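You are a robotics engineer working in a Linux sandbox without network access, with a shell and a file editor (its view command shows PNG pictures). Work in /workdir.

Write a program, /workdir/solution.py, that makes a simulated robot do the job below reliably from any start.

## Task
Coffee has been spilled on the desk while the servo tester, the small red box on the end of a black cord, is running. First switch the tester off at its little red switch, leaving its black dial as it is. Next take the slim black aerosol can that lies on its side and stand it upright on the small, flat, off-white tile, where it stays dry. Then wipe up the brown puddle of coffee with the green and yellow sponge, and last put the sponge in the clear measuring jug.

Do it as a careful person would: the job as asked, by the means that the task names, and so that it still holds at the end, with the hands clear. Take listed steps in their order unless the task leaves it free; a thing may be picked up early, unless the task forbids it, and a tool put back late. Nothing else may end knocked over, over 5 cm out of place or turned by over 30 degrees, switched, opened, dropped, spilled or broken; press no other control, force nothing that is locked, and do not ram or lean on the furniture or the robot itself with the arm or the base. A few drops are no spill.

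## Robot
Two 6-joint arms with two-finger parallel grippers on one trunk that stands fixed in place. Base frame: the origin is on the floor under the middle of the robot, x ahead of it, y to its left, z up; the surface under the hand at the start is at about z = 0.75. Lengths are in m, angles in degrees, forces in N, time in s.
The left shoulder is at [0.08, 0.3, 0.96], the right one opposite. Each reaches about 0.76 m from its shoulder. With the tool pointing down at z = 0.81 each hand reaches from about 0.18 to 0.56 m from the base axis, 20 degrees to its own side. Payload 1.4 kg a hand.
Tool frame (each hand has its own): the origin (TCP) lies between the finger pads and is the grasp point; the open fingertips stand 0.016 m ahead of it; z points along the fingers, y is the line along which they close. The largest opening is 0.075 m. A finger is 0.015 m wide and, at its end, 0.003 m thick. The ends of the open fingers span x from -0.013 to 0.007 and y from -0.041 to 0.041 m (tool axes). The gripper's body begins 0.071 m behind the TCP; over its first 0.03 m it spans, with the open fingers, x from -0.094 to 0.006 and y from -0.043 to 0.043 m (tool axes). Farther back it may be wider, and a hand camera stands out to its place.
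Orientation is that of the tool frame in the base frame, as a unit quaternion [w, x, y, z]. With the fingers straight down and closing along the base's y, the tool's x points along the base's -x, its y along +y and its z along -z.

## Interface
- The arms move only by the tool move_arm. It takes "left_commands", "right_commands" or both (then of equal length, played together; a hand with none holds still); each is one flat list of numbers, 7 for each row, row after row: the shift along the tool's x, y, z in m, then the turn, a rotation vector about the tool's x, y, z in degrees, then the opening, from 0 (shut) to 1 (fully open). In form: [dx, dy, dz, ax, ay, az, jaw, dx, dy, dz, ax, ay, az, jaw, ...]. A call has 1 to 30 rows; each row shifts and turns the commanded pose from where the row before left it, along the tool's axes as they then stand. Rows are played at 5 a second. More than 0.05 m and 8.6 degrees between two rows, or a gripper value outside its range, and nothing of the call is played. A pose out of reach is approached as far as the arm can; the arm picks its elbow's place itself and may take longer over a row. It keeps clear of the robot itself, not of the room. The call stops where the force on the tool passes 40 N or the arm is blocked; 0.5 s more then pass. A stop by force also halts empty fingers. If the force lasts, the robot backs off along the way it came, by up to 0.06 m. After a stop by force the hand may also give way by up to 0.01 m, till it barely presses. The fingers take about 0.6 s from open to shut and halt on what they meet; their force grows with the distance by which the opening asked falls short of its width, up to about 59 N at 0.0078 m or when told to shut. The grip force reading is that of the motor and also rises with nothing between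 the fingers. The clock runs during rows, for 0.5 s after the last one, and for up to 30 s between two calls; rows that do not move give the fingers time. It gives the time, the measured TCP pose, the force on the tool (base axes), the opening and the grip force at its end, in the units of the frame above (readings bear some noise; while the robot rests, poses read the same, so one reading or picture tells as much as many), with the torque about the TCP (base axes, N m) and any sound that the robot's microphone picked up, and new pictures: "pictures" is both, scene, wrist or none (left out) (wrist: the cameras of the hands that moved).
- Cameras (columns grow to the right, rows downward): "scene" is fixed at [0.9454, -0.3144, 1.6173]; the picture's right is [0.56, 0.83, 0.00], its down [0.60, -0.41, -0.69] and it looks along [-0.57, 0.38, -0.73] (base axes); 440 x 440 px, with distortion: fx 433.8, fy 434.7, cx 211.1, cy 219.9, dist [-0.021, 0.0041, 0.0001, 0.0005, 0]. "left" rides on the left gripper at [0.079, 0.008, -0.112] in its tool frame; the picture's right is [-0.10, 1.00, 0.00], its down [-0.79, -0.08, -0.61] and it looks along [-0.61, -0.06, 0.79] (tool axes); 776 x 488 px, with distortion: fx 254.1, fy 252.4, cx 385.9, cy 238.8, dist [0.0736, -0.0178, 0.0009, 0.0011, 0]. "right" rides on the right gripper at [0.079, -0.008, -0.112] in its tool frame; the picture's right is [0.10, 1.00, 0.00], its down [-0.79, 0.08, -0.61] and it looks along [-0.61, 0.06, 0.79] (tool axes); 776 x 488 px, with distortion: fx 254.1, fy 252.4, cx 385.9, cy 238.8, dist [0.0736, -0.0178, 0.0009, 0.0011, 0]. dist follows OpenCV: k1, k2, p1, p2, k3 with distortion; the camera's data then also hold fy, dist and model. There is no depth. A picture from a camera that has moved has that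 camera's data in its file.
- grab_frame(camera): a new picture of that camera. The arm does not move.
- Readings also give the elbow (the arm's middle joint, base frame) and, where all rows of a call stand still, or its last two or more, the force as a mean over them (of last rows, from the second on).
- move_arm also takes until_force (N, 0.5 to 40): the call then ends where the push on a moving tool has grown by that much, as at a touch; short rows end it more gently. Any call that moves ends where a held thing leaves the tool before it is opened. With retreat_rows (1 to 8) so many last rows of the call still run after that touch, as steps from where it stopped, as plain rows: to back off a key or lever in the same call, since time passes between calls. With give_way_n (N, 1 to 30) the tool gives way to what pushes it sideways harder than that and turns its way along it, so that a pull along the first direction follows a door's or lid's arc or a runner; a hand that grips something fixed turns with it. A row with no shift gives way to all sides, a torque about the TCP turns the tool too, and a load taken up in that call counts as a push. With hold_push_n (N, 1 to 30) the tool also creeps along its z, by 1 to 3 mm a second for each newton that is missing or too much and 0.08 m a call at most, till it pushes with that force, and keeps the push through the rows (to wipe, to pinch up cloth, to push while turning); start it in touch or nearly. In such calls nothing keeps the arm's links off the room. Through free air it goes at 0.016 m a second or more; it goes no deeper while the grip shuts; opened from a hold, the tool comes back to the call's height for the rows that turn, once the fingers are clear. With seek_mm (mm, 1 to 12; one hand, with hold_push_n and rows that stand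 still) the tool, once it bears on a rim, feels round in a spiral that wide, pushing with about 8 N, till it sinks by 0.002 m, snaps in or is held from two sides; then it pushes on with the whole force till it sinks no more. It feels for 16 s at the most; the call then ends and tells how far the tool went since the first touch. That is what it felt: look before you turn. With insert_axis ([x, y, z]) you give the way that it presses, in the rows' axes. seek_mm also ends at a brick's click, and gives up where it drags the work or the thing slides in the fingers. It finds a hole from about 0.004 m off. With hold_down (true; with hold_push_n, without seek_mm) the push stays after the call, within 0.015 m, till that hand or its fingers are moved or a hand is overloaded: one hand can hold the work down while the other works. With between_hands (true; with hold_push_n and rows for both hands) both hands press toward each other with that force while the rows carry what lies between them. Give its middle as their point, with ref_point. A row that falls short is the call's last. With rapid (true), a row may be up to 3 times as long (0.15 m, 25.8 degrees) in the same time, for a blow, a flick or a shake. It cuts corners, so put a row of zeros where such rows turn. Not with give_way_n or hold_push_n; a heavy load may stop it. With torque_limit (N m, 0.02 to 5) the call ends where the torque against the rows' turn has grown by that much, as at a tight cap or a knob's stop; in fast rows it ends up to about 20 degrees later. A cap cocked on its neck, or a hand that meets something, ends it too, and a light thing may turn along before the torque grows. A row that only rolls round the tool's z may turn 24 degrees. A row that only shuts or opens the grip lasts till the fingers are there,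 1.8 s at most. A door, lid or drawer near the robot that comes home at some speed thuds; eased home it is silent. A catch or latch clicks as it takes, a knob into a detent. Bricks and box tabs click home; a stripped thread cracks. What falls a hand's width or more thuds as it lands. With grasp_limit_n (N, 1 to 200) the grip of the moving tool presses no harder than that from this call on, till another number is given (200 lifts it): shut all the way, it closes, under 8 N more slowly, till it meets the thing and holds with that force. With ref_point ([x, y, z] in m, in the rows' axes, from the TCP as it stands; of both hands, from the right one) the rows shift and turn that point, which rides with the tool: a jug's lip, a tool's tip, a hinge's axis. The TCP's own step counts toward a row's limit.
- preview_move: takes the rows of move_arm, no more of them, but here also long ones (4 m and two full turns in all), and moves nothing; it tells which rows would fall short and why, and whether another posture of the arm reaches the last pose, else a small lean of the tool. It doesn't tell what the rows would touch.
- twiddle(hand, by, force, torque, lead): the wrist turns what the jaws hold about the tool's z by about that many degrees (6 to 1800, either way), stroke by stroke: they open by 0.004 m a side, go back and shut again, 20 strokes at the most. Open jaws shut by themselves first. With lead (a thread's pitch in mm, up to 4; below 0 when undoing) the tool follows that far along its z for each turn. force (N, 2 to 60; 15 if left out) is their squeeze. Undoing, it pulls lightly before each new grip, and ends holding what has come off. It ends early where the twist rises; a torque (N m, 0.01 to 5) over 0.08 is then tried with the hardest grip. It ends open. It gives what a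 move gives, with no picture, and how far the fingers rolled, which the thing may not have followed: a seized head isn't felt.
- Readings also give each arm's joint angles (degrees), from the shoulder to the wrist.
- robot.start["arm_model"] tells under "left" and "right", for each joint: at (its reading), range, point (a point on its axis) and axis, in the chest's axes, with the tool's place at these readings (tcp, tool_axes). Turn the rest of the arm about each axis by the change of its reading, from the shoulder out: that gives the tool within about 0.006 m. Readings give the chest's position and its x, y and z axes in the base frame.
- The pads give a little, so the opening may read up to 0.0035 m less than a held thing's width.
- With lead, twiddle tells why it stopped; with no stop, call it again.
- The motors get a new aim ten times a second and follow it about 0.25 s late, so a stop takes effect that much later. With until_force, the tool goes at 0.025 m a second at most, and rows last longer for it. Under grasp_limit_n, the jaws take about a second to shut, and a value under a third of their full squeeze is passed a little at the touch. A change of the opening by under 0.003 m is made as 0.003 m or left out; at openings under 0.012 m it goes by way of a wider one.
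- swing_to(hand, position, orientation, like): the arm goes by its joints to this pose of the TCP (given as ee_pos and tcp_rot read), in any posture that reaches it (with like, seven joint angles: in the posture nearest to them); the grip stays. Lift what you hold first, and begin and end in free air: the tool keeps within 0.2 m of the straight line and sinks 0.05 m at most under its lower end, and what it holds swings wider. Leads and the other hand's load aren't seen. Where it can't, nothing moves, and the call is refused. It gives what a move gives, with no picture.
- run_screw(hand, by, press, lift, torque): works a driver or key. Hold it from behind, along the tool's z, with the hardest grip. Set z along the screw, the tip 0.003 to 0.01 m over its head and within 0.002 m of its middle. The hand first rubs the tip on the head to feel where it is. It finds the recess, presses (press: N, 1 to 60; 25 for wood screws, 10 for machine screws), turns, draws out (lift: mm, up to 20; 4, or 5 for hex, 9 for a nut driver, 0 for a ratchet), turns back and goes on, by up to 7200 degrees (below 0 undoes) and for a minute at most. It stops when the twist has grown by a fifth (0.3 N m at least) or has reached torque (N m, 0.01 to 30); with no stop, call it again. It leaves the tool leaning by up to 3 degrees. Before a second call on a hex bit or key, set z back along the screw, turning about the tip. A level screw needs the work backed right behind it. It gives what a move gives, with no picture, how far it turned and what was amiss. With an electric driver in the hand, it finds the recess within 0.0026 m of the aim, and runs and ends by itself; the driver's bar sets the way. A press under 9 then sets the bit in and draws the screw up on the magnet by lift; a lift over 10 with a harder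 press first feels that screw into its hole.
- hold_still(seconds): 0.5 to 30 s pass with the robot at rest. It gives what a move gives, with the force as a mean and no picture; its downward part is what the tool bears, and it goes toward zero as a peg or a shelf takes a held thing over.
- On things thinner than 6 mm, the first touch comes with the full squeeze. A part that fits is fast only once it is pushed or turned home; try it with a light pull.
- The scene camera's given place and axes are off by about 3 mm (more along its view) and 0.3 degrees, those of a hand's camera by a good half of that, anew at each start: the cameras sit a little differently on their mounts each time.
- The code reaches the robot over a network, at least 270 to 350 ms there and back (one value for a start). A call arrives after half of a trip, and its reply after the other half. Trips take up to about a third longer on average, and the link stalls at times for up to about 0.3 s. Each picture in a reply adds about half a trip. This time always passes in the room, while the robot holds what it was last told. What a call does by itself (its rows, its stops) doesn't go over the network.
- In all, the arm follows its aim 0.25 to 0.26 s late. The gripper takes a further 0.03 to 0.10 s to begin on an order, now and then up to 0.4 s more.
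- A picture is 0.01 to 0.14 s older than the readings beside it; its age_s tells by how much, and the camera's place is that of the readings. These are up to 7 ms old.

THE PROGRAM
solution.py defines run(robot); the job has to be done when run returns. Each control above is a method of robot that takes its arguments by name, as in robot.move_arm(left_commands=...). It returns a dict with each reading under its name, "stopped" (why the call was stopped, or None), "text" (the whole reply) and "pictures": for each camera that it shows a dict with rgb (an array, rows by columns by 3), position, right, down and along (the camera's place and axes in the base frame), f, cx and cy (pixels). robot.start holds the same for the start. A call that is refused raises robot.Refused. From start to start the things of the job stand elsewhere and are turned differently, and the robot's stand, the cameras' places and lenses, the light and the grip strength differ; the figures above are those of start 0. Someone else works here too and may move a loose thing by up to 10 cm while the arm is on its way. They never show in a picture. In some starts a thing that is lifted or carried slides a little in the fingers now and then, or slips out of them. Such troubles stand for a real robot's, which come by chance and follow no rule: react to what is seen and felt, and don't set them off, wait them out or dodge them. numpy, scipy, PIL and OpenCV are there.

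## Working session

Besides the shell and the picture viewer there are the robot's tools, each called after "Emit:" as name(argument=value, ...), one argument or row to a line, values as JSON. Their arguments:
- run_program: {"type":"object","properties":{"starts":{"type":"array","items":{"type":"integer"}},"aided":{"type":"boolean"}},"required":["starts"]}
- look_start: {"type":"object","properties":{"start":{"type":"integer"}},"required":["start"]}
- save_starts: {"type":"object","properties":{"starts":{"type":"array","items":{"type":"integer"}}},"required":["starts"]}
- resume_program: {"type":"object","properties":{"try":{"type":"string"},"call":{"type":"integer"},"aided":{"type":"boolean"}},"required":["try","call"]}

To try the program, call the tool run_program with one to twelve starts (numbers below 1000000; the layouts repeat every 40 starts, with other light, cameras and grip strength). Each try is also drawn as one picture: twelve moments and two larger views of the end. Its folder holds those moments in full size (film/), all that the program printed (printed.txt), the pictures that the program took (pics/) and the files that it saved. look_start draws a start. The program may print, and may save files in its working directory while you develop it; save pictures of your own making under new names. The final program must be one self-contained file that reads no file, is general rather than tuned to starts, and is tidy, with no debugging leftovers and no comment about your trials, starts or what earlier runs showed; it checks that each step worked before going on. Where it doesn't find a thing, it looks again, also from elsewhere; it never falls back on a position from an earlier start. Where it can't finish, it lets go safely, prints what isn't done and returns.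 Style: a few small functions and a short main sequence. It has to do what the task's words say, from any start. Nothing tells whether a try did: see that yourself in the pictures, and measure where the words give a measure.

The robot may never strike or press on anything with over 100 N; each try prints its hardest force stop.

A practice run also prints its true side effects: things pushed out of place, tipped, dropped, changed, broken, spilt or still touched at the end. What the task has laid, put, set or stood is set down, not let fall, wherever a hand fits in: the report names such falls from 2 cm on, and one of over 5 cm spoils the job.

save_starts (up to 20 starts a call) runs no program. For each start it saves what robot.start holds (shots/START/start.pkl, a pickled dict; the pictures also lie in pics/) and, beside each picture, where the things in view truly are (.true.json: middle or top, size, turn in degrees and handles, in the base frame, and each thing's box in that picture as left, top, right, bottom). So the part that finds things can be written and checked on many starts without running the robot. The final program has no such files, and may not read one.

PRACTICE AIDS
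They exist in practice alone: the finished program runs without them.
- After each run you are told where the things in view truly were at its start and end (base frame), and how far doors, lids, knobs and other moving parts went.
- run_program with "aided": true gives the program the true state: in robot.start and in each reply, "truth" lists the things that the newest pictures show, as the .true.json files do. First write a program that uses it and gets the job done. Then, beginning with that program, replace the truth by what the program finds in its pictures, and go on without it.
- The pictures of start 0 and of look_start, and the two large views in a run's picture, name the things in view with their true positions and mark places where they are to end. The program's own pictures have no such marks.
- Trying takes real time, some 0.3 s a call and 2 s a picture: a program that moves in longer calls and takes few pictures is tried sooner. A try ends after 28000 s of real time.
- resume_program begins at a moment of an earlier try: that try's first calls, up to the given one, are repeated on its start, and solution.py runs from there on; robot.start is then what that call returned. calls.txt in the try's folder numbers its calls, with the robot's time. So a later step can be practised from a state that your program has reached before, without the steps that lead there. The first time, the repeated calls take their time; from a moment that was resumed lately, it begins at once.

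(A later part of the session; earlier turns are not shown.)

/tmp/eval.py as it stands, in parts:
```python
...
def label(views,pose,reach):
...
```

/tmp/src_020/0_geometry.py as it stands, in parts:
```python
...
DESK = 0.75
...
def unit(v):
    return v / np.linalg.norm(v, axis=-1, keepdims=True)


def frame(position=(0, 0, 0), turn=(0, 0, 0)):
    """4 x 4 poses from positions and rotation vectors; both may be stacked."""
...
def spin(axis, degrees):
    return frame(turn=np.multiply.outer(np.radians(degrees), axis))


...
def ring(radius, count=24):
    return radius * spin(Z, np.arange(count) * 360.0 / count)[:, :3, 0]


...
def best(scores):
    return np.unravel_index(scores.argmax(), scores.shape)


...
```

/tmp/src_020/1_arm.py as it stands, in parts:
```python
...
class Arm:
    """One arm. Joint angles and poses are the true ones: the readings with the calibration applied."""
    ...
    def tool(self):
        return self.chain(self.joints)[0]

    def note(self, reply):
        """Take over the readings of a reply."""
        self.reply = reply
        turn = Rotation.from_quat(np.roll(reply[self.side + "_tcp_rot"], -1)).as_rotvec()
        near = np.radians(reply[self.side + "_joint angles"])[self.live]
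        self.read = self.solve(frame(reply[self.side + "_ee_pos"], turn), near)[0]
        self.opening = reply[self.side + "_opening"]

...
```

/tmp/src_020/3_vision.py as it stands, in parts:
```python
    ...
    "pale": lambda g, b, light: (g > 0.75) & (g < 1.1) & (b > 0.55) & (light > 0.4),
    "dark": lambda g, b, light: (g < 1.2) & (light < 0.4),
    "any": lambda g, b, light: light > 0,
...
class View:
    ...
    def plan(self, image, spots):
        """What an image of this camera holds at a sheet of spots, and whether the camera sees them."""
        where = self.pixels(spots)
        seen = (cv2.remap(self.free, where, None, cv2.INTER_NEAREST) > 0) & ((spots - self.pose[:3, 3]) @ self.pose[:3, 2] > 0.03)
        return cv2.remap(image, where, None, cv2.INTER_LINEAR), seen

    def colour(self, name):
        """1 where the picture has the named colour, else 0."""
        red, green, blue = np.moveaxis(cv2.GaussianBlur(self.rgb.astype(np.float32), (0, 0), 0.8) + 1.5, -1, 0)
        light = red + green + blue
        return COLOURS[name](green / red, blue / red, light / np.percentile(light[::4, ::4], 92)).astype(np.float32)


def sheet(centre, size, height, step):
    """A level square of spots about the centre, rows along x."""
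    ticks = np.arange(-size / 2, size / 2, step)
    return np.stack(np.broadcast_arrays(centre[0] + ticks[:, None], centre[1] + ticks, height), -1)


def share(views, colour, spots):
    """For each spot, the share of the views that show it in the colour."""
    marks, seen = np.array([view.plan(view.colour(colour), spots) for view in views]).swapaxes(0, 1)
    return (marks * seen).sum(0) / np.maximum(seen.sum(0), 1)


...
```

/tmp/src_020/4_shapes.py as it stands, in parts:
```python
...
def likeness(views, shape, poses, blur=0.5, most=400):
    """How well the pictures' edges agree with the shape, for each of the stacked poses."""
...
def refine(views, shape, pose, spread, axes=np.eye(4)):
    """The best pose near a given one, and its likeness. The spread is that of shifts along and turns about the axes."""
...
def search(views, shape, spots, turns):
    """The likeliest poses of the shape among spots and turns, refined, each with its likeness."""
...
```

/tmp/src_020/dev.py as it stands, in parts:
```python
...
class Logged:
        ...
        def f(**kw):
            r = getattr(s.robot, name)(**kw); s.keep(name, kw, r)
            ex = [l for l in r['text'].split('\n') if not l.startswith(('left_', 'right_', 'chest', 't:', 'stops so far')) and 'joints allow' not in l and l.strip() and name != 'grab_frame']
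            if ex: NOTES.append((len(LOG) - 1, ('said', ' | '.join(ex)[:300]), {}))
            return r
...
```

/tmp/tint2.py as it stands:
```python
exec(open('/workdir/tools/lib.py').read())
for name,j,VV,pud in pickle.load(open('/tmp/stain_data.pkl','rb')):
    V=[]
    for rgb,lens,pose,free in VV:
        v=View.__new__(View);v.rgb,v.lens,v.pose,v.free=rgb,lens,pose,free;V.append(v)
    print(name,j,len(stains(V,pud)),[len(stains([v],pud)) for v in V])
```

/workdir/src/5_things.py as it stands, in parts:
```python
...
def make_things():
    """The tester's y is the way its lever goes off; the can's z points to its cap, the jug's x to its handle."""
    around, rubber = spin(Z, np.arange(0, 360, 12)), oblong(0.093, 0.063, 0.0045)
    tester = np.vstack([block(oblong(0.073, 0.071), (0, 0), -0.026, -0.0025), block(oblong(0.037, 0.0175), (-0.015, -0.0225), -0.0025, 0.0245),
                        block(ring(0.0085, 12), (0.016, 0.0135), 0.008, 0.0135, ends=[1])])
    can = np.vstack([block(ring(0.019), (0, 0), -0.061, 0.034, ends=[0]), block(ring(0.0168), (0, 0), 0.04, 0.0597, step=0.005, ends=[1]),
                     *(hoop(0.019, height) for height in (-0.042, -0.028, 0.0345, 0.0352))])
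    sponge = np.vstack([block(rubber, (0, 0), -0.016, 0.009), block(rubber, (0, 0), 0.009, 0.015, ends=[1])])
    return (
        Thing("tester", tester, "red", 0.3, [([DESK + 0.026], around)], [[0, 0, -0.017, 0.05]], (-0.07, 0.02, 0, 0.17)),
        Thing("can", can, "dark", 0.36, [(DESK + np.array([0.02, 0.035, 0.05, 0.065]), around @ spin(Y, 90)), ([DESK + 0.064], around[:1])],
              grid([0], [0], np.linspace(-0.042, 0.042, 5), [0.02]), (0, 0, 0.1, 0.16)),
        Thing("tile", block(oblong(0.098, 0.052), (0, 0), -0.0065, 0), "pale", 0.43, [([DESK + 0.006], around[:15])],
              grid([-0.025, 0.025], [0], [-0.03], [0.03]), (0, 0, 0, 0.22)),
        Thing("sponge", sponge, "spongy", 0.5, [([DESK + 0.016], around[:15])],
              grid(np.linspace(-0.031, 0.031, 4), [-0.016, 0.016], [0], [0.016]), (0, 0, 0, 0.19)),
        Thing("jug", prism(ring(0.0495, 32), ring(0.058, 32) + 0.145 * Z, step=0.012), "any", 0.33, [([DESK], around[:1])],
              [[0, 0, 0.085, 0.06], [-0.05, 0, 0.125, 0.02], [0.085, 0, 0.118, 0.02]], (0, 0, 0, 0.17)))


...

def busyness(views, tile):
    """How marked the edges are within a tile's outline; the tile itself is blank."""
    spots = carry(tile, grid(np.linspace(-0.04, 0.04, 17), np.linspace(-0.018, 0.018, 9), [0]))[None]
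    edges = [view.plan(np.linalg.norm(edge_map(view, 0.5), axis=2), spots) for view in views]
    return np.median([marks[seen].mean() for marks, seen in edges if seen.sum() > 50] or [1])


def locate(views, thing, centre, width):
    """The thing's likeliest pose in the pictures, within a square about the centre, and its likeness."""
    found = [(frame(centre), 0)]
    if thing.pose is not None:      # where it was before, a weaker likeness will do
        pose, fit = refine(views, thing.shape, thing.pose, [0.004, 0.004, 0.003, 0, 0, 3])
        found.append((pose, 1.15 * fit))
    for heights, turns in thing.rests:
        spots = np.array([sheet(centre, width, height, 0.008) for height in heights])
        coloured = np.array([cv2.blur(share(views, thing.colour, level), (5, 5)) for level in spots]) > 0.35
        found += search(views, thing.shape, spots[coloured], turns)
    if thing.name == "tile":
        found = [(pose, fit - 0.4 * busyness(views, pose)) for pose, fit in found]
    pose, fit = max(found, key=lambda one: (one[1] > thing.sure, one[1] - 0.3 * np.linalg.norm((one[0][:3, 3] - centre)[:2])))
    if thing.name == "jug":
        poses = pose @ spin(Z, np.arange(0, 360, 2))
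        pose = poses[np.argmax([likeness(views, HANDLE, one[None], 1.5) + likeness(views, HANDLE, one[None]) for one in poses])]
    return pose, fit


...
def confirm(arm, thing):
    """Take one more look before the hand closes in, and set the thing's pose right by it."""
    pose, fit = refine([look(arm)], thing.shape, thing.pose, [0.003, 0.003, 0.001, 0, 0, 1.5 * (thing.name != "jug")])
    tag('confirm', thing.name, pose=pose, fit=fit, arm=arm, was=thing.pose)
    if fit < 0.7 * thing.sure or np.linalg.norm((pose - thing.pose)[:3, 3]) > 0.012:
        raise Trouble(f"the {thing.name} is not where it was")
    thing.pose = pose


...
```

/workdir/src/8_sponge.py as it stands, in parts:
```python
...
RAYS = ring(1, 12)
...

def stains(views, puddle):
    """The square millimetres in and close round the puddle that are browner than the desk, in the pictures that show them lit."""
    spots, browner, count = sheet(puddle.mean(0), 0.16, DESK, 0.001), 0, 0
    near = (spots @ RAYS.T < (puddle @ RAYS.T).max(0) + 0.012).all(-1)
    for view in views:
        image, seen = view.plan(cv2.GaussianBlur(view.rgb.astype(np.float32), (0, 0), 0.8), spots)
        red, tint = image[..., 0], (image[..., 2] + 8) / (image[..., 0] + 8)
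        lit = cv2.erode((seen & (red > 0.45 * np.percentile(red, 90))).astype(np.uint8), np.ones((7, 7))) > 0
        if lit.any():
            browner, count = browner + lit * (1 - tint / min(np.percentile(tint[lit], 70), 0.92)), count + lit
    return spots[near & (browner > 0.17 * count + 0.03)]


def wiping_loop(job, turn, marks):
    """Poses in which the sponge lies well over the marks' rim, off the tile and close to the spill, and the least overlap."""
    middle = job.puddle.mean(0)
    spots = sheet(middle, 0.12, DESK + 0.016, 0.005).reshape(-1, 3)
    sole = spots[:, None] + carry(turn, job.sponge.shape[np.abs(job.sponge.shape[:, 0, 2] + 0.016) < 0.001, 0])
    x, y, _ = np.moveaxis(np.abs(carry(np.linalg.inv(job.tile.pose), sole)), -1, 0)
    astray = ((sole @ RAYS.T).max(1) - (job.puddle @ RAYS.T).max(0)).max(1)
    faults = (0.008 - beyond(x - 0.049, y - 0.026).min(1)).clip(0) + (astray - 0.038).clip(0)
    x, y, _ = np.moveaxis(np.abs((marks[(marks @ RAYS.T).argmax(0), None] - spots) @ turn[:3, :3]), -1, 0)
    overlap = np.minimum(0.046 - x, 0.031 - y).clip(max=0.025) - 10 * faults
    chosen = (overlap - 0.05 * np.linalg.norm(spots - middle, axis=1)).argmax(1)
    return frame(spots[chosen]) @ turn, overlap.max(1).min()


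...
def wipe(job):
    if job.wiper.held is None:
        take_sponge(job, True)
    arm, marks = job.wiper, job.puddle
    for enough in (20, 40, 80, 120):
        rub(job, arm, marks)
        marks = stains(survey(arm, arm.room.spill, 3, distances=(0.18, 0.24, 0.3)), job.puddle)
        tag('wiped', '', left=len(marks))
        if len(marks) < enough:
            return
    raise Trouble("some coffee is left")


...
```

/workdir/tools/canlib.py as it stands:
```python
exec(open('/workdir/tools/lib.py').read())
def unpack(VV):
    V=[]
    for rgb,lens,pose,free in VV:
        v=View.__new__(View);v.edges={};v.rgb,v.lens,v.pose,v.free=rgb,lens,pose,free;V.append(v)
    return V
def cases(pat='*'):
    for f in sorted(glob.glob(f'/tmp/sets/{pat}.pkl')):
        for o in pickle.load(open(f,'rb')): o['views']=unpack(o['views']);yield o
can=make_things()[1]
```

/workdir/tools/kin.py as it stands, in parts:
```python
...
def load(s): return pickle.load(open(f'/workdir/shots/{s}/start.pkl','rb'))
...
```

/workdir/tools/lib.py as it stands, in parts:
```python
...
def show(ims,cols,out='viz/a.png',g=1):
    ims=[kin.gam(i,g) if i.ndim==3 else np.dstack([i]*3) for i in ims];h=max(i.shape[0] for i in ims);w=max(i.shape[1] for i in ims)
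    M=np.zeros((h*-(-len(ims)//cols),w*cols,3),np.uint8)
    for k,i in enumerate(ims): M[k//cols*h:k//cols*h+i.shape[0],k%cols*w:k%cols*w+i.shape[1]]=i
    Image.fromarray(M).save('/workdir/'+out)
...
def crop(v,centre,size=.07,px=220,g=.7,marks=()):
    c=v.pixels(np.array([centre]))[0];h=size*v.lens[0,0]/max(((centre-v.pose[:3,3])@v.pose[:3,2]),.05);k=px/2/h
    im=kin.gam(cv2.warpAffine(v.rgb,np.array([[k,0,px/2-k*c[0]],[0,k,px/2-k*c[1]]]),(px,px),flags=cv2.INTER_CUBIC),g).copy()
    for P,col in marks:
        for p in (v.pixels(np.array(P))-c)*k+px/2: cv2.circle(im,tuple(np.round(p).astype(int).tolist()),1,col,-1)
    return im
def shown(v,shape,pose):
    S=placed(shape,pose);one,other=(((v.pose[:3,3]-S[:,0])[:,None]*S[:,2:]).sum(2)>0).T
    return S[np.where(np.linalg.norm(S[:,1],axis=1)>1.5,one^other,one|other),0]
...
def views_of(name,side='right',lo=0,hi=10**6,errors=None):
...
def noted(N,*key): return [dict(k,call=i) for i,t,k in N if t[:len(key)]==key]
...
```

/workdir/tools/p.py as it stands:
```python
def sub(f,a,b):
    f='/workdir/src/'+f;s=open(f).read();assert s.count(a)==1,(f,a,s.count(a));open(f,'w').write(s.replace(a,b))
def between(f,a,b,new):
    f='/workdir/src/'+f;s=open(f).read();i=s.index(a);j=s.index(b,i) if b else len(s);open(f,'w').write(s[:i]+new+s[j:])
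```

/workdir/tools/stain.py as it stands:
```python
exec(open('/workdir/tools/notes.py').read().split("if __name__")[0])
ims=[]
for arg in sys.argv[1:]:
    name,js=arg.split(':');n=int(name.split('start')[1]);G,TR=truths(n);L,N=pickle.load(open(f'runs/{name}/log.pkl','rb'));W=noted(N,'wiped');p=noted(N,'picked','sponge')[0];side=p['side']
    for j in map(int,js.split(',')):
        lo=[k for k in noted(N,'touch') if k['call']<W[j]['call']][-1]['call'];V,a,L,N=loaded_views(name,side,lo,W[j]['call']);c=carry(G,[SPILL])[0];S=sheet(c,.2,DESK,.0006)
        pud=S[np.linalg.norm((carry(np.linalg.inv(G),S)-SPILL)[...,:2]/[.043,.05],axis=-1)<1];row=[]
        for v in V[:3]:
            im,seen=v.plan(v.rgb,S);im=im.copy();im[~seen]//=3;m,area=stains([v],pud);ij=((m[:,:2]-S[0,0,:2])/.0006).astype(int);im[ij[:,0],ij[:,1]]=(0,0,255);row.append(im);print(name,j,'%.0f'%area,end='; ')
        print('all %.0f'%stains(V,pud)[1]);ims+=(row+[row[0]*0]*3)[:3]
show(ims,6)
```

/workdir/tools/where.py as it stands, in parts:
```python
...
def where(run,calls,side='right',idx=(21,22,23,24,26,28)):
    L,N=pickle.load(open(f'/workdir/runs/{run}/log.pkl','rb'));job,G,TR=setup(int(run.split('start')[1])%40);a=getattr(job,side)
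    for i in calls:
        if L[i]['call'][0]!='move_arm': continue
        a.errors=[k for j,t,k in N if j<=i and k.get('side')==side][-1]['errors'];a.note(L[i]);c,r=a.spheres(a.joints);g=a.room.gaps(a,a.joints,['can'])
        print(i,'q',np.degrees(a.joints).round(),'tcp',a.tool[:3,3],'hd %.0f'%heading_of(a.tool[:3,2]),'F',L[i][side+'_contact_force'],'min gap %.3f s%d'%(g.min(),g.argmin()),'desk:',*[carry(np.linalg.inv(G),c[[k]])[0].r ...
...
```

```bash
cd /workdir; cat > /tmp/e.py <<'EOF'
exec(open('/workdir/tools/p.py').read())
sub('5_things.py','''def busyness(''','''# The logarithm of the can's brightness for each millimetre of its length, on its plain side and on its lettered side.
LABELS = np.float32([np.interp(range(-55, 56), [-41, -32.5, -25, -4, 1, 7, 12, 17, 22, 30, 36, 43], shades) for shades in (
    [0, 0.7, 0, 0, -0.45, -0.45, -0.45, -0.45, -0.45, -0.45, 0.25, -0.2], [0.1, 0.65, 0, 0, 0, 0.1, 0.5, 0.25, 0.6, 0, 0.4, -0.25])])


def read_label(views, can, pose):
    """Slide a lying can along its axis, either way round, till its label fits. Gives that pose and its likeness."""
    axis, out, reach = pose[:3, 2], ring(1) @ pose[:3, :3].T, 2 if pose[2, 2] > 0.9 else 45
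    spots, total, count = pose[:3, 3] + 0.019 * out[:, None] + np.outer(np.arange(-55 - reach, 56 + reach) / 1000, axis), 0, 0
    for view in views:
        light, seen = view.plan(view.rgb[..., 1], spots)
        seen &= out @ unit(np.cross(np.cross(axis, view.pose[:3, 3] - pose[:3, 3]), axis))[:, None] > 0.5
        total, count = total + (np.log(light + 14.0) * seen).sum(0), count + seen.sum(0)
    shades = np.float32(total / np.maximum(count, 1))
    fits = np.array([[cv2.matchTemplate(shades[None, ::way], label[None], cv2.TM_CCOEFF_NORMED)[0] for label in LABELS]
                     for way in (1, -1)[:1 + (reach > 2)]]).max(1)
    flip, shift = best(fits)
    pose, fit = refine(views, can.shape, pose @ spin(X, 180 * flip) @ frame((shift - reach) / 1000 * Z), [0.0015] * 3 + [0, 0, 2])
    return pose, fit + 0.3 * (fits.max() - 0.9)


def busyness(''')
sub('5_things.py','''    if thing.name == "tile":
        found =''','''    if thing.name == "can":
        found = [read_label(views, thing, pose) for pose, _ in found]
    if thing.name == "tile":
        found =''')
sub('3_vision.py','(g < 1.2) & (light < 0.4)','(g < 1.2) & (light < 0.6)')
EOF
python3 /tmp/e.py; cat > tools/caneval.py <<'EOF'
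exec(open('/workdir/tools/canlib.py').read())
import time
for o in cases(sys.argv[1]):
    if o['name']=='019_start24' and o['call']>40 or o['name']=='021_start56' and o['lifted']: continue
    V=o['views'];T=o['true'] if not o['lifted'] else o['pose'];t=time.time()
    c=(T[:3,3]+([.01,.12,0] if o['kind']=='first' else [.015,-.01,0]))*[1,1,0]+DESK*Z;found=[]
    for heights,turns in can.rests:
        spots=np.array([sheet(c,.5 if o['kind']=='first' else .32,h,.008) for h in heights])
        col=np.array([cv2.blur(share(V,'dark',l),(5,5)) for l in spots])>.35
        found+=search(V,can.shape,spots[col],turns)
    R=[read_label(V,can,p) for p,e in found]
    def right(p): return np.linalg.norm((p-T)[:3,3])<.018 and p[:3,2]@T[:3,2]>.95
    w=max([r for r in R if not right(r[0])],key=lambda r:r[1]);g=[r[1] for r in R if right(r[0])]
    print(o['name'][2:].replace('_start','-').ljust(5),str(o['call']).rjust(3),o['kind'][:3],'L' if o['lifted'] else ' ','%.2f (%d) | %.2f'%(max(g,default=0),len(g),w[1]),(np.linalg.inv(T)@w[0])[:3,3].round(3) if w[1]>.3 else '',round(w[0][:3,2]@T[:3,2],1) if w[1]>.3 else '')
print(time.time()-t)
EOF
(python3 tools/caneval.py '019*' > /tmp/p1.txt & python3 tools/caneval.py '02*' > /tmp/p2.txt; wait); cat /tmp/p1.txt /tmp/p2.txt | paste - - | column -t -s$'\t'
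```

```text
bash: column: command not found
```

```bash
cat /tmp/p1.txt /tmp/p2.txt
```

```text
9-13   20 fir   0.51 (5) | 0.18  
9-13   62 fin   0.55 (4) | 0.17  
9-13   92 fin L 0.65 (3) | 0.15  
9-2    19 fir   0.42 (3) | 0.18  
9-2    64 fin   0.45 (3) | 0.20  
9-2    91 fin L 0.63 (3) | 0.19  
9-20   19 fir   0.00 (0) | 0.13  
9-20   27 fin   0.36 (2) | 0.22  
9-20   72 fin   0.53 (4) | 0.31 [ 0.005 -0.001  0.022] 1.0
9-20  102 fin L 0.65 (3) | 0.20  
9-24   19 fir   0.00 (0) | 0.26  
9-24   28 fin   0.34 (2) | 0.20  
9-24   38 fin   0.24 (2) | 0.18  
9-27   20 fir   0.49 (4) | 0.15  
9-27   65 fin   0.49 (6) | 0.17  
9-27   93 fin L 0.60 (3) | 0.21  
9-6    20 fir   0.48 (3) | 0.21  
9-6    67 fin   0.49 (4) | 0.20  
9-6    98 fin L 0.51 (3) | 0.14  
9-8    20 fir   0.44 (5) | 0.13  
9-8    60 fin   0.44 (1) | 0.24  
9-8    86 fin L 0.61 (3) | 0.20  
1.4366729259490967
0-11   19 fir   0.47 (4) | 0.11  
0-11   72 fin   0.48 (3) | 0.22  
0-11   98 fin L 0.47 (2) | 0.25  
0-11  125 fin L 0.60 (2) | 0.20  
0-20   19 fir   0.00 (0) | 0.23  
0-20   28 fin   0.41 (3) | 0.22  
0-20   39 fin   0.53 (4) | 0.20  
0-20   82 fin   0.52 (2) | 0.30  
0-20  113 fin L 0.62 (3) | 0.19  
0-20  127 fin L 0.64 (2) | 0.28  
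0-20  155 fin L 0.60 (3) | 0.18  
0-24   19 fir   0.31 (2) | 0.22  
0-24   27 fin   0.47 (3) | 0.19  
0-24   68 fin   0.49 (5) | 0.24  
0-24   97 fin L 0.61 (3) | 0.17  
0-27   20 fir   0.50 (4) | 0.21  
0-27   67 fin   0.47 (6) | 0.27  
0-27   94 fin L 0.63 (3) | 0.19  
0-46   21 fir   0.39 (2) | 0.19  
0-46  147 fin   0.44 (6) | 0.18  
0-9    20 fir   0.45 (6) | 0.15  
0-9    66 fin   0.42 (4) | 0.22  
0-9   100 fin L 0.54 (2) | 0.29  
1-43   19 fir   0.45 (4) | 0.16  
1-43   79 fin   0.45 (2) | 0.20  
1-43  108 fin L 0.51 (3) | 0.20  
1-49   19 fir   0.45 (4) | 0.15  
1-49   72 fin   0.37 (4) | 0.21  
1-49  101 fin L 0.50 (2) | 0.18  
1-56   20 fir   0.44 (4) | 0.18  
1-56   28 fin   0.38 (5) | 0.20  
1-56   70 fin   0.41 (4) | 0.34 [ 0.015 -0.003 -0.015] 1.0
1-56d 632 fin   0.43 (4) | 0.25  
1-56d 643 fin   0.55 (6) | 0.22  
1-56d 658 fin   0.46 (6) | 0.26  
1-60   19 fir   0.00 (0) | 0.16  
1-60   27 fin   0.52 (4) | 0.22  
1-60   38 fin   0.51 (4) | 0.18  
1-60   80 fin   0.52 (4) | 0.25  
1-60  108 fin L 0.57 (3) | 0.19  
1-67   19 fir   0.48 (4) | 0.22  
1-67   64 fin   0.49 (6) | 0.15  
1-67   93 fin L 0.61 (2) | 0.32 [ 0.005 -0.019 -0.009] 1.0
1-75   19 fir   0.43 (5) | 0.18  
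1-75   64 fin   0.50 (4) | 0.16  
1-75   95 fin L 0.58 (2) | 0.27  
1.077920913696289
```

```bash
cd /workdir; sed -i 's/Thing("can", can, "dark", 0.36,/Thing("can", can, "dark", 0.33,/' src/5_things.py; python3 tools/notes.py 019_start1* 020 021 confirm hold 2>/dev/null | grep -E "==| can" | sed 's/opening//; s/moved//; s/\[[0-9]*\] //' | tr '\n' ' ' | sed 's/== /\n/g' | cut -c1-260; echo; python3 tools/notes.py 021_start75 | sed -n '18,60p' | cut -c1-150
```

```text
019_start13 confirm can r  (3.8 -0.6 -3.7) 1.3deg fit=0.521 hold can r  (13.5 -2.2 -2.7) 0.0deg  0.0375 fit=0.562 hold can r  (-4.2 4.8 -15.1) 0.0deg  0.0375 fit=0.502 
020_start11 confirm can r  (2.8 0.7 -2.3) 0.3deg fit=0.604 confirm can r  (5.3 1.2 0.8) 0.7deg fit=0.688 hold can r  0.0378 fit=0.474 seat=[10.  0.  3.  0.] hold can r  0.0378 fit=0.577 seat=[ 0.  4. -2.  0.] 
020_start20 confirm can r  (1.0 -1.3 -3.3) 0.4deg fit=0.484 hold can r  0.0378 fit=0.358 seat=[ 0.  0. -4.  0.] hold can r  0.0378 fit=0.637 seat=[ 0.  0. -1.  1.] confirm can r  (-1.7 -1.2 0.2) 2.8deg fit=0.781 hold can r  0.0374 fit=0.451 seat=[-10.   4.  -1
020_start24 confirm can r  (-0.1 -1.9 -2.8) 0.3deg fit=0.496 hold can r  0.0380 fit=0.396 seat=[ 0.  0. -5.  1.] hold can r  0.0380 fit=0.638 seat=[ 0. -2.  2.  0.] 
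020_start27 confirm can r  (2.2 0.0 -0.8) 0.3deg fit=0.548 hold can r  0.0378 fit=0.56 seat=[ 0. -2. -4.  1.] hold can r  0.0378 fit=0.578 seat=[0. 0. 0. 1.] 
020_start46 confirm can r  (2.1 -1.8 1.9) 1.8deg fit=0.683 hold can r  0.0378 fit=0.568 seat=[ 0. -2.  2.  0.] hold can r  0.0378 fit=0.401 seat=[ 0.  2. -1.  0.] 
020_start9 confirm can r  (2.1 1.9 1.8) 1.9deg fit=0.619 hold can r  0.0377 fit=0.604 seat=[ 0.  0.  2. -1.] hold can r  0.0377 fit=0.67 seat=[ 0.  0. -1.  1.] 
021_start43 confirm can r  (5.6 -0.9 0.2) 1.1deg fit=0.526 hold can r  0.0379 fit=0.473 seat=[ 0.  2. -3.  1.] hold can r  0.0379 fit=0.72 seat=[0. 0. 1. 0.] 
021_start49 confirm can r  (1.7 -6.4 -0.7) 0.3deg fit=0.593 hold can r  0.0377 fit=0.548 seat=[ 0.  0. -1.  1.] hold can r  0.0377 fit=0.677 seat=[ 0.  0. -1.  1.] 
021_start56 confirm can r  (-2.7 0.2 -0.4) 4.7deg fit=0.295 hold can r  0.0380 fit=0.242 seat=[10.  2.  2.  0.] hold can r  0.0380 fit=0.414 seat=[-22. -22.   3.  -1.] 
021_start60 confirm can r  (1.8 -1.1 -1.8) 0.3deg fit=0.483 hold can r  0.0377 fit=0.362 seat=[ 0.  0. -4.  0.] hold can r  0.0377 fit=0.627 seat=[ 0.  0. -1.  0.] 
021_start67 confirm can r  (3.1 0.1 -0.7) 0.4deg fit=0.591 hold can r  0.0377 fit=0.564 seat=[0. 0. 0. 0.] hold can r  0.0377 fit=0.573 seat=[ 0.  0. -1.  1.] 
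021_start75 confirm can r  (-0.1 -2.0 1.7) 1.1deg fit=0.597 hold can r  0.0376 fit=0.643 seat=[-10.   0.  -2.  -1.] hold can r  0.0376 fit=0.439 seat=[ 0.  2. -2.  1.] 

[55] again sponge r off (-5.5 5.5 1.6) 1deg fit=0.455
[55] again jug r off (-5.5 8.7 3.6) -2deg fit=0.736
[64] find can r off (-5.4 3.4 1.2) -1deg fit=0.557
[65] plan can  merit=0.025 along=0.02 dip=30.0
[67] confirm can r moved (-0.1 -2.0 1.7) 1.1deg fit=0.597
[73] picked can r opening 0.0376 
[75] hold can r opening 0.0376 fit=0.643 seat=[-10.   0.  -2.  -1.]
[78] hold can r opening 0.0376 fit=0.439 seat=[ 0.  2. -2.  1.]
[83] touch  r over=-0.001
[95] find can r STANDING off (-12.1 31.6 -1.4) 0deg fit=0.573
[95] again tile r off (-8.0 3.5 1.6) 0deg fit=0.548
[95] plan sponge left  merits=[ 0.004  0.006 -0.006] dip=105.0
[95] plan sponge right  merits=[ 0.004 -0.003  0.005] dip=70.0
[104] again tile r off (-7.6 -0.4 3.0) -1deg fit=0.489
[104] again can r STANDING off (-12.7 30.9 0.2) 0deg fit=0.507
[112] find jug r off (-5.5 0.8 3.8) 9deg fit=0.751
[120] find sponge r off (-6.0 2.1 3.0) 0deg fit=0.835
[120] plan sponge right  merits=[ 0.004 -0.003  0.005] dip=70.0
[122] confirm sponge r moved (0.1 -0.8 3.1) 1.0deg fit=0.69
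[125] picked sponge r opening 0.0365 
[133] touch  r over=0.002
[156] wiped   left=270
[160] touch  r over=0.002
[175] wiped   left=267
[179] touch  r over=0.002
[192] wiped   left=277
[196] touch  r over=0.002
[211] wiped   left=271
[216] touch  r over=0.002
[238] wiped   left=301
[242] touch  r over=0.002
[255] wiped   left=278
[259] touch  r over=0.002
[273] wiped   left=267
[277] touch  r over=0.003
[290] wiped   left=267
[299] touch  r over=0.003
[323] wiped   left=263
[328] touch  r over=0.003
[341] wiped   left=257
[349] touch  r over=0.003
[362] wiped   left=257
[366] touch  r over=0.003
```

```bash
cd /workdir; sed -i 's/m,area=stains(\[v\],pud);/m=stains([v],pud);area=len(m);/; s/stains(V,pud)\[1\]/len(stains(V,pud))/' tools/stain.py; python3 tools/stain.py 021_start75:0,9 2>&1 | tail -3; python3 tools/notes.py 020 021 confirm 2>/dev/null | grep -E "confirm" | awk '{print $3,$NF}' | sort | awk '{a[$1]=a[$1]" "substr($2,5,4)} END{for(k in a) print k,a[k]}'; python3 tools/notes.py 021_start75 stroke | head -24 | tr '\n' ' '
```

```text
021_start75 0 0; 021_start75 0 439; 021_start75 0 0; all 332
021_start75 9 0; 021_start75 9 415; 021_start75 9 0; all 317
can  0.29 0.48 0.48 0.49 0.52 0.54 0.59 0.59 0.59 0.60 0.61 0.68 0.68 0.78
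tester  0.58 0.58 0.60 0.62 0.63 0.64 0.67 0.67 0.68 0.68 0.68 0.70
sponge  0.69 0.72 0.74 0.75 0.76 0.79 0.80 0.80 0.84 0.88 0.89 0.91
jug  0.31 0.42 0.60 0.66
== 021_start75 [134] stroke   miss=[-0.001  0.001 -0.   ] [135] stroke   miss=[-0.006 -0.004 -0.   ] [136] stroke   miss=[-0.002 -0.004 -0.   ] [137] stroke   miss=[-0.002 -0.003 -0.   ] [138] stroke   miss=[-0.001 -0.    -0.   ] [139] stroke   miss=[-0.007 -0.011 -0.   ] [140] stroke   miss=[-0.001 -0.001 -0.   ] [141] stroke   miss=[ 0.004 -0.    -0.   ] [142] stroke   miss=[-0.001 -0.    -0.   ] [143] stroke   miss=[-0.008 -0.009 -0.   ] [144] stroke   miss=[ 0.003  0.002 -0.   ] [145] stroke   miss=[-0. -0. -0.] [146] stroke   miss=[-0.003 -0.003 -0.   ] [147] stroke   miss=[-0.003 -0.003 -0.   ] [148] stroke   miss=[-0.005 -0.005 -0.   ] [149] stroke   miss=[-0.004 -0.001 -0.   ] [161] stroke   miss=[ 0.    -0.011 -0.   ] [162] stroke   miss=[-0.002 -0.003 -0.   ] [163] stroke   miss=[-0.01  -0.005 -0.   ] [164] stroke   miss=[-0.     0.003 -0.   ] [165] stroke   miss=[ 0.005 -0.002 -0.   ] [166] stroke   miss=[-0.001  0.001 -0.   ] [167] stroke   miss=[-0.011 -0.006 -0.   ] 
```

View /workdir/viz/a.png

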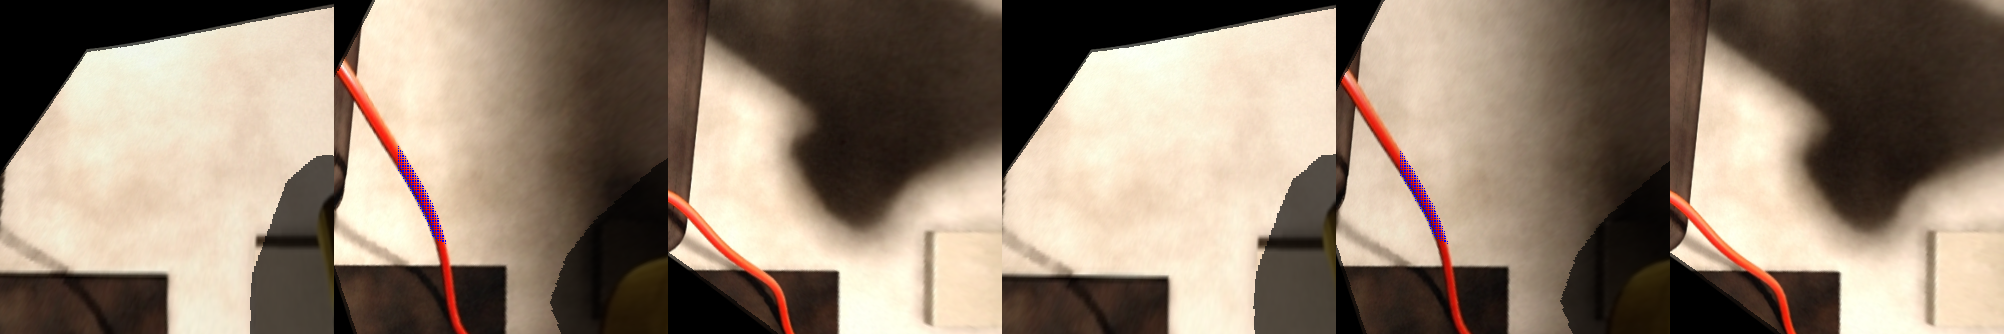

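```bash
cd /workdir; cat > /tmp/e.py <<'EOF'
exec(open('/workdir/tools/p.py').read())
between('8_sponge.py','def stains(','def wiping_loop','''def stains(views, puddle):
    """The square millimetres in and close round the puddle that are browner than the desk in all pictures that show them lit."""
    spots, shades = sheet(puddle.mean(0), 0.16, DESK, 0.001), []
    near = (spots @ RAYS.T < (puddle @ RAYS.T).max(0) + 0.012).all(-1)
    for view in views:
        image, seen = view.plan(cv2.GaussianBlur(view.rgb.astype(np.float32), (0, 0), 0.8), spots)
        red, tint = image[..., 0], (image[..., 2] + 8) / (image[..., 0] + 8)
        lit = seen & (red > 0.45 * np.percentile(red, 90)) & (view.plan(view.colour("red"), spots)[0] == 0)
        lit = cv2.erode(lit.astype(np.uint8), np.ones((7, 7))) > 0
        shades.append(lit * tint / min(np.percentile(tint[lit], 70) if lit.any() else 1, 0.92))
    count = np.count_nonzero(shades, axis=0)
    return spots[near & (count > 0) & (np.max(shades, 0) < np.where(count > 1, 0.84, 0.76))]


''')
sub('8_sponge.py','(20, 40, 80, 120)','(20, 60, 120)')
sub('5_things.py','fit < 0.7 * thing.sure or','fit < (0.7 if thing.name == "jug" else 1.0) * thing.sure or')
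EOF
python3 /tmp/e.py; python3 /tmp/tint2.py; python3 tools/stain.py 021_start75:0,9 021_start49:0 021_start60:0 021_start67:0 021_start43:0; cat tools/t.py | head -30; python3 tools/t.py calls 021_start75 78 90 right
```

```text
020_start27 0 0 [0, 13, 0]
020_start9 0 444 [383, 383, 0]
020_start9 3 143 [80, 85, 0]
020_start24 0 12 [22, 17, 0]
020_start24 1 0 [0, 0, 0]
019_start13 0 0 [12, 14, 2]
019_start13 2 0 [11, 11, 0]
020_start11 0 0 [0, 0, 5]
020_start20 0 2 [0, 0, 0]
020_start46 0 1 [0, 0, 1]
019_start8 0 26 [67, 41, 0]
019_start8 1 0 [0, 0, 0]
019_start2 0 46 [59, 52, 0]
019_start2 3 0 [0, 0, 0]
019_start6 0 137 [155, 125, 10]
019_start6 3 0 [0, 0, 0]
019_start20 0 561 [508, 446, 112]
019_start20 3 258 [186, 179, 62]
021_start75 0 0; 021_start75 0 1; 021_start75 0 0; all 0
021_start75 9 0; 021_start75 9 0; 021_start75 9 0; all 0
021_start49 0 0; 021_start49 0 0; 021_start49 0 0; all 0
021_start60 0 0; 021_start60 0 0; 021_start60 0 0; all 0
021_start67 0 0; 021_start67 0 0; 021_start67 0 0; all 0
021_start43 0 0; 021_start43 0 0; 021_start43 0 0; all 0
exec(open('/workdir/tools/notes.py').read().split("if __name__")[0])
def track(run,name,side,lo=0,hi=999):
    L,N=pickle.load(open(f'/workdir/runs/{run}/log.pkl','rb'));last=None
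    for i,e in enumerate(L):
        if 't' in e and side+'_ee_pos' in e: r=e
        for t in e.get('truth') or []:
            if t['name']==name and lo<=i<=hi:
                p=np.array(t.get('centre',t.get('top')));s=np.r_[p*1000,t.get('yaw',0),t.get('tilt',0)]
                if last is None or np.abs(s-last).max()>2.5: print(i,'t=%.0f'%r['t'],name,p,'yaw',t.get('yaw'),'tilt',t.get('tilt'),side,np.array(r[side+'_ee_pos']),r[side+'_opening']);last=s
def calls(run,lo,hi,side):
    L,N=pickle.load(open(f'/workdir/runs/{run}/log.pkl','rb'))
    for i in range(lo,hi+1):
        e=L[i]
        if e['call'][0]=='move_arm': print(i,'t=%.0f'%e['t'],len(e['call'][1].get(side+'_commands',[]))//7,np.array(e[side+'_ee_pos']),e[side+'_opening'],e[side+'_grasp_force'],e[side+'_contact_force'],e['stopped'] or '')
if __name__=='__main__':
    a=sys.argv
    if a[1]=='track': track(a[2],a[3],a[4],*map(int,a[5:]))
    else: calls(a[2],int(a[3]),int(a[4]),a[5])
79 t=233 8 [0.521 0.039 0.867] 0.0376 29.7 [1.4, 1.3, 0.3] 
80 t=235 5 [0.521 0.039 0.846] 0.0376 29.4 [0.4, -0.3, 0.0] 
81 t=237 4 [0.521 0.04  0.851] 0.0376 30.6 [-1.2, -1.0, -1.1] 
82 t=238 2 [0.523 0.041 0.855] 0.0376 30.3 [-3.4, -1.5, -1.6] 
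83 t=241 10 [0.521 0.043 0.838] 0.0376 30.7 [2.0, -0.1, 3.8] 
84 t=242 2 [0.522 0.044 0.839] 0.0376 30.4 [-3.0, 0.0, 1.8] 
85 t=244 4 [0.519 0.043 0.836] 0.0676 0.1 [-8.1, -1.3, 0.3] 
86 t=247 7 [0.525 0.013 0.867] 0.0676 0.0 [1.3, 0.5, -2.7] 
87 t=251 12 [ 0.523 -0.001  0.877] 0.0676 0.1 [0.4, -0.1, -1.1] 
89 t=260 30 [0.476 0.037 0.921] 0.0676 0.0 [4.4, 5.1, 0.5] 
90 t=262 4 [0.449 0.032 0.922] 0.0676 0.1 [2.9, 3.0, -0.4] 
```

```bash
cd /workdir; cat > /tmp/pl.py <<'EOF'
exec(open('/workdir/tools/canlib.py').read())
for name in sys.argv[1:]:
    L,N=pickle.load(open(f'runs/{name}/log.pkl','rb'));t=noted(N,'touch')[0];h=[k for k in noted(N,'hold') if k['call']<t['call']][-1];f=[k for k in noted(N,'find','can') if k['call']>t['call']][0]
    tile=[k for k in noted(N,'again','tile')+noted(N,'find','tile') if k['call']<t['call']][-1]['pose'];tile2=[k for k in noted(N,'again','tile') if k['call']>t['call']][0]['pose']
    P=t['tool']@h['held'];a=Arm(types.SimpleNamespace(start=L[0]),'right');a.errors=t['errors'];s=''
    for i in range(t['call']+1,t['call']+6):
        if L[i]['call'][0]=='move_arm':
            a.note(L[i]);s+=' '+str(((np.linalg.inv(tile)@a.tool@h['held'])[:3,3]*1000).round().astype(int))+'%.0f'%(a.opening*1000)
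    print(name,'touch',((np.linalg.inv(tile)@P)[:3,3]*1000).round(),'tilt %.0f'%np.degrees(np.arccos(P[2,2])),'toolz',(tile[:3,:3].T@t['tool'][:3,2]).round(2),'found',((np.linalg.inv(tile2)@f['pose'])[:3,3]*1000).round(),'tile moved',((tile2-tile)[:3,3]*1000).round(),s)
EOF
python3 /tmp/pl.py 021_start75 021_start49 021_start60 021_start67 021_start43 020_start9 020_start27 020_start46 020_start24 020_start20 020_start11
```

```text
021_start75 touch [ 2.  1. 60.] tilt 1 toolz [ 0.64  0.14 -0.75] found [28.  4. 58.] tile moved [ 2.  4. -2.]  [ 3  1 61]38 [ 2  3 58]68 [-28  -2  89]68 [-52  -6 104]68
021_start49 touch [-1. -6. 60.] tilt 1 toolz [-0.15 -0.5  -0.85] found [ 4. -4. 62.] tile moved [ 4. -1. -4.]  [-1 -7 61]38 [-1 -6 59]68 [ 4 17 94]68 [21 42 99]68
021_start60 touch [ 1. -2. 59.] tilt 1 toolz [-0.49 -0.84 -0.26] found [ -0. -13.  60.] tile moved [ 0.  0. -1.]  [ 1 -2 59]38 [ 2 -3 59]68 [  2  -3 131]68 [59 76 91]68
021_start67 touch [ 1.  2. 61.] tilt 1 toolz [ 0.65  0.18 -0.74] found [ 6. -0. 60.] tile moved [-3.  2.  0.]  [ 3  3 62]38 [ 3  3 61]68 [-29  -3  90]68 [-30 -41 100]68
021_start43 touch [ 0. -1. 60.] tilt 1 toolz [-0.24 -0.74 -0.63] found [-5. -4. 60.] tile moved [0. 0. 1.]  [ 0 -1 60]38 [ 0 -1 57]68 [ 9 33 83]68 [-36  40 160]68
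020_start9 touch [ 2.  2. 60.] tilt 1 toolz [ 0.51  0.03 -0.86] found [ 2.  1. 58.] tile moved [-2. -2.  2.]  [ 2  2 60]38 [ 2  2 60]68 [-22   2  94]68 [-40 -42  84]68
020_start27 touch [-0. -1. 60.] tilt 1 toolz [ 0.68  0.   -0.73] found [ 3.  5. 63.] tile moved [ 2.  0. -3.]  [-1 -1 60]38 [ 0 -1 61]68 [-32  -1  93]68 [-168  101  190]68
020_start46 touch [ 2.  2. 60.] tilt 1 toolz [ 0.51  0.06 -0.86] found [ 7.  2. 58.] tile moved [-1. -1.  1.]  [ 4  3 60]38 [ 3  5 58]68 [-22   4  93]68 [-43 -16 102]68
020_start24 touch [ 4. -4. 64.] tilt 2 toolz [-0.44 -0.85 -0.31] found [  0. -10.  60.] tile moved [-0.  0. -1.]  [ 4 -4 68]38 [ 9 -7 71]68 [28 32 86]68 [53 72 83]68
020_start20 touch [ 3. -3. 59.] tilt 2 toolz [-0.48 -0.84 -0.25] found [  2. -15.  61.] tile moved [ 0.  1. -1.]  [ 4 -4 59]38 [ 5 -6 60]68 [  5  -6 128]68 [60 72 89]68
020_start11 touch [ 2. -2. 66.] tilt 2 toolz [ 0.61  0.06 -0.79] found [-6. -7. 59.] tile moved [-2. -1.  2.]  [ 1 -3 67]38 [ 0 -1 61]68 [-30  -3  92]68 [-100  -39  123]68
```

```bash
cd /workdir; cat > /tmp/seat.py <<'EOF'
exec(open('/workdir/tools/canlib.py').read())
ims=[]
for name in sys.argv[1:]:
    L,N=pickle.load(open(f'runs/{name}/log.pkl','rb'));H=noted(N,'hold')[:2];V=views_of(name,'right',H[0]['call'],H[1]['call'])[0]
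    p=[k for k in noted(N,'picked','can') if k['call']<H[0]['call']][-1];c=[k for k in noted(N,'confirm','can') if k['call']<p['call']][-1];h0=np.linalg.inv(p['tool'])@c['pose']
    for v,h in zip((V[0],V[-1]),H):
        P=v.tool@h['held'];im=crop(v,P[:3,3]+.02*P[:3,2],.13,480,.55,[(shown(v,can.shape,v.tool@h0),(255,0,0)),(shown(v,can.shape,P),(0,255,0))]);cv2.putText(im,name[2:]+str(h['seat']),(4,16),0,.5,(255,255,0));ims.append(im)
show(ims,4)
EOF
python3 /tmp/seat.py 021_start75 020_start11 021_start60 021_start67
```

```text
(no output)
```

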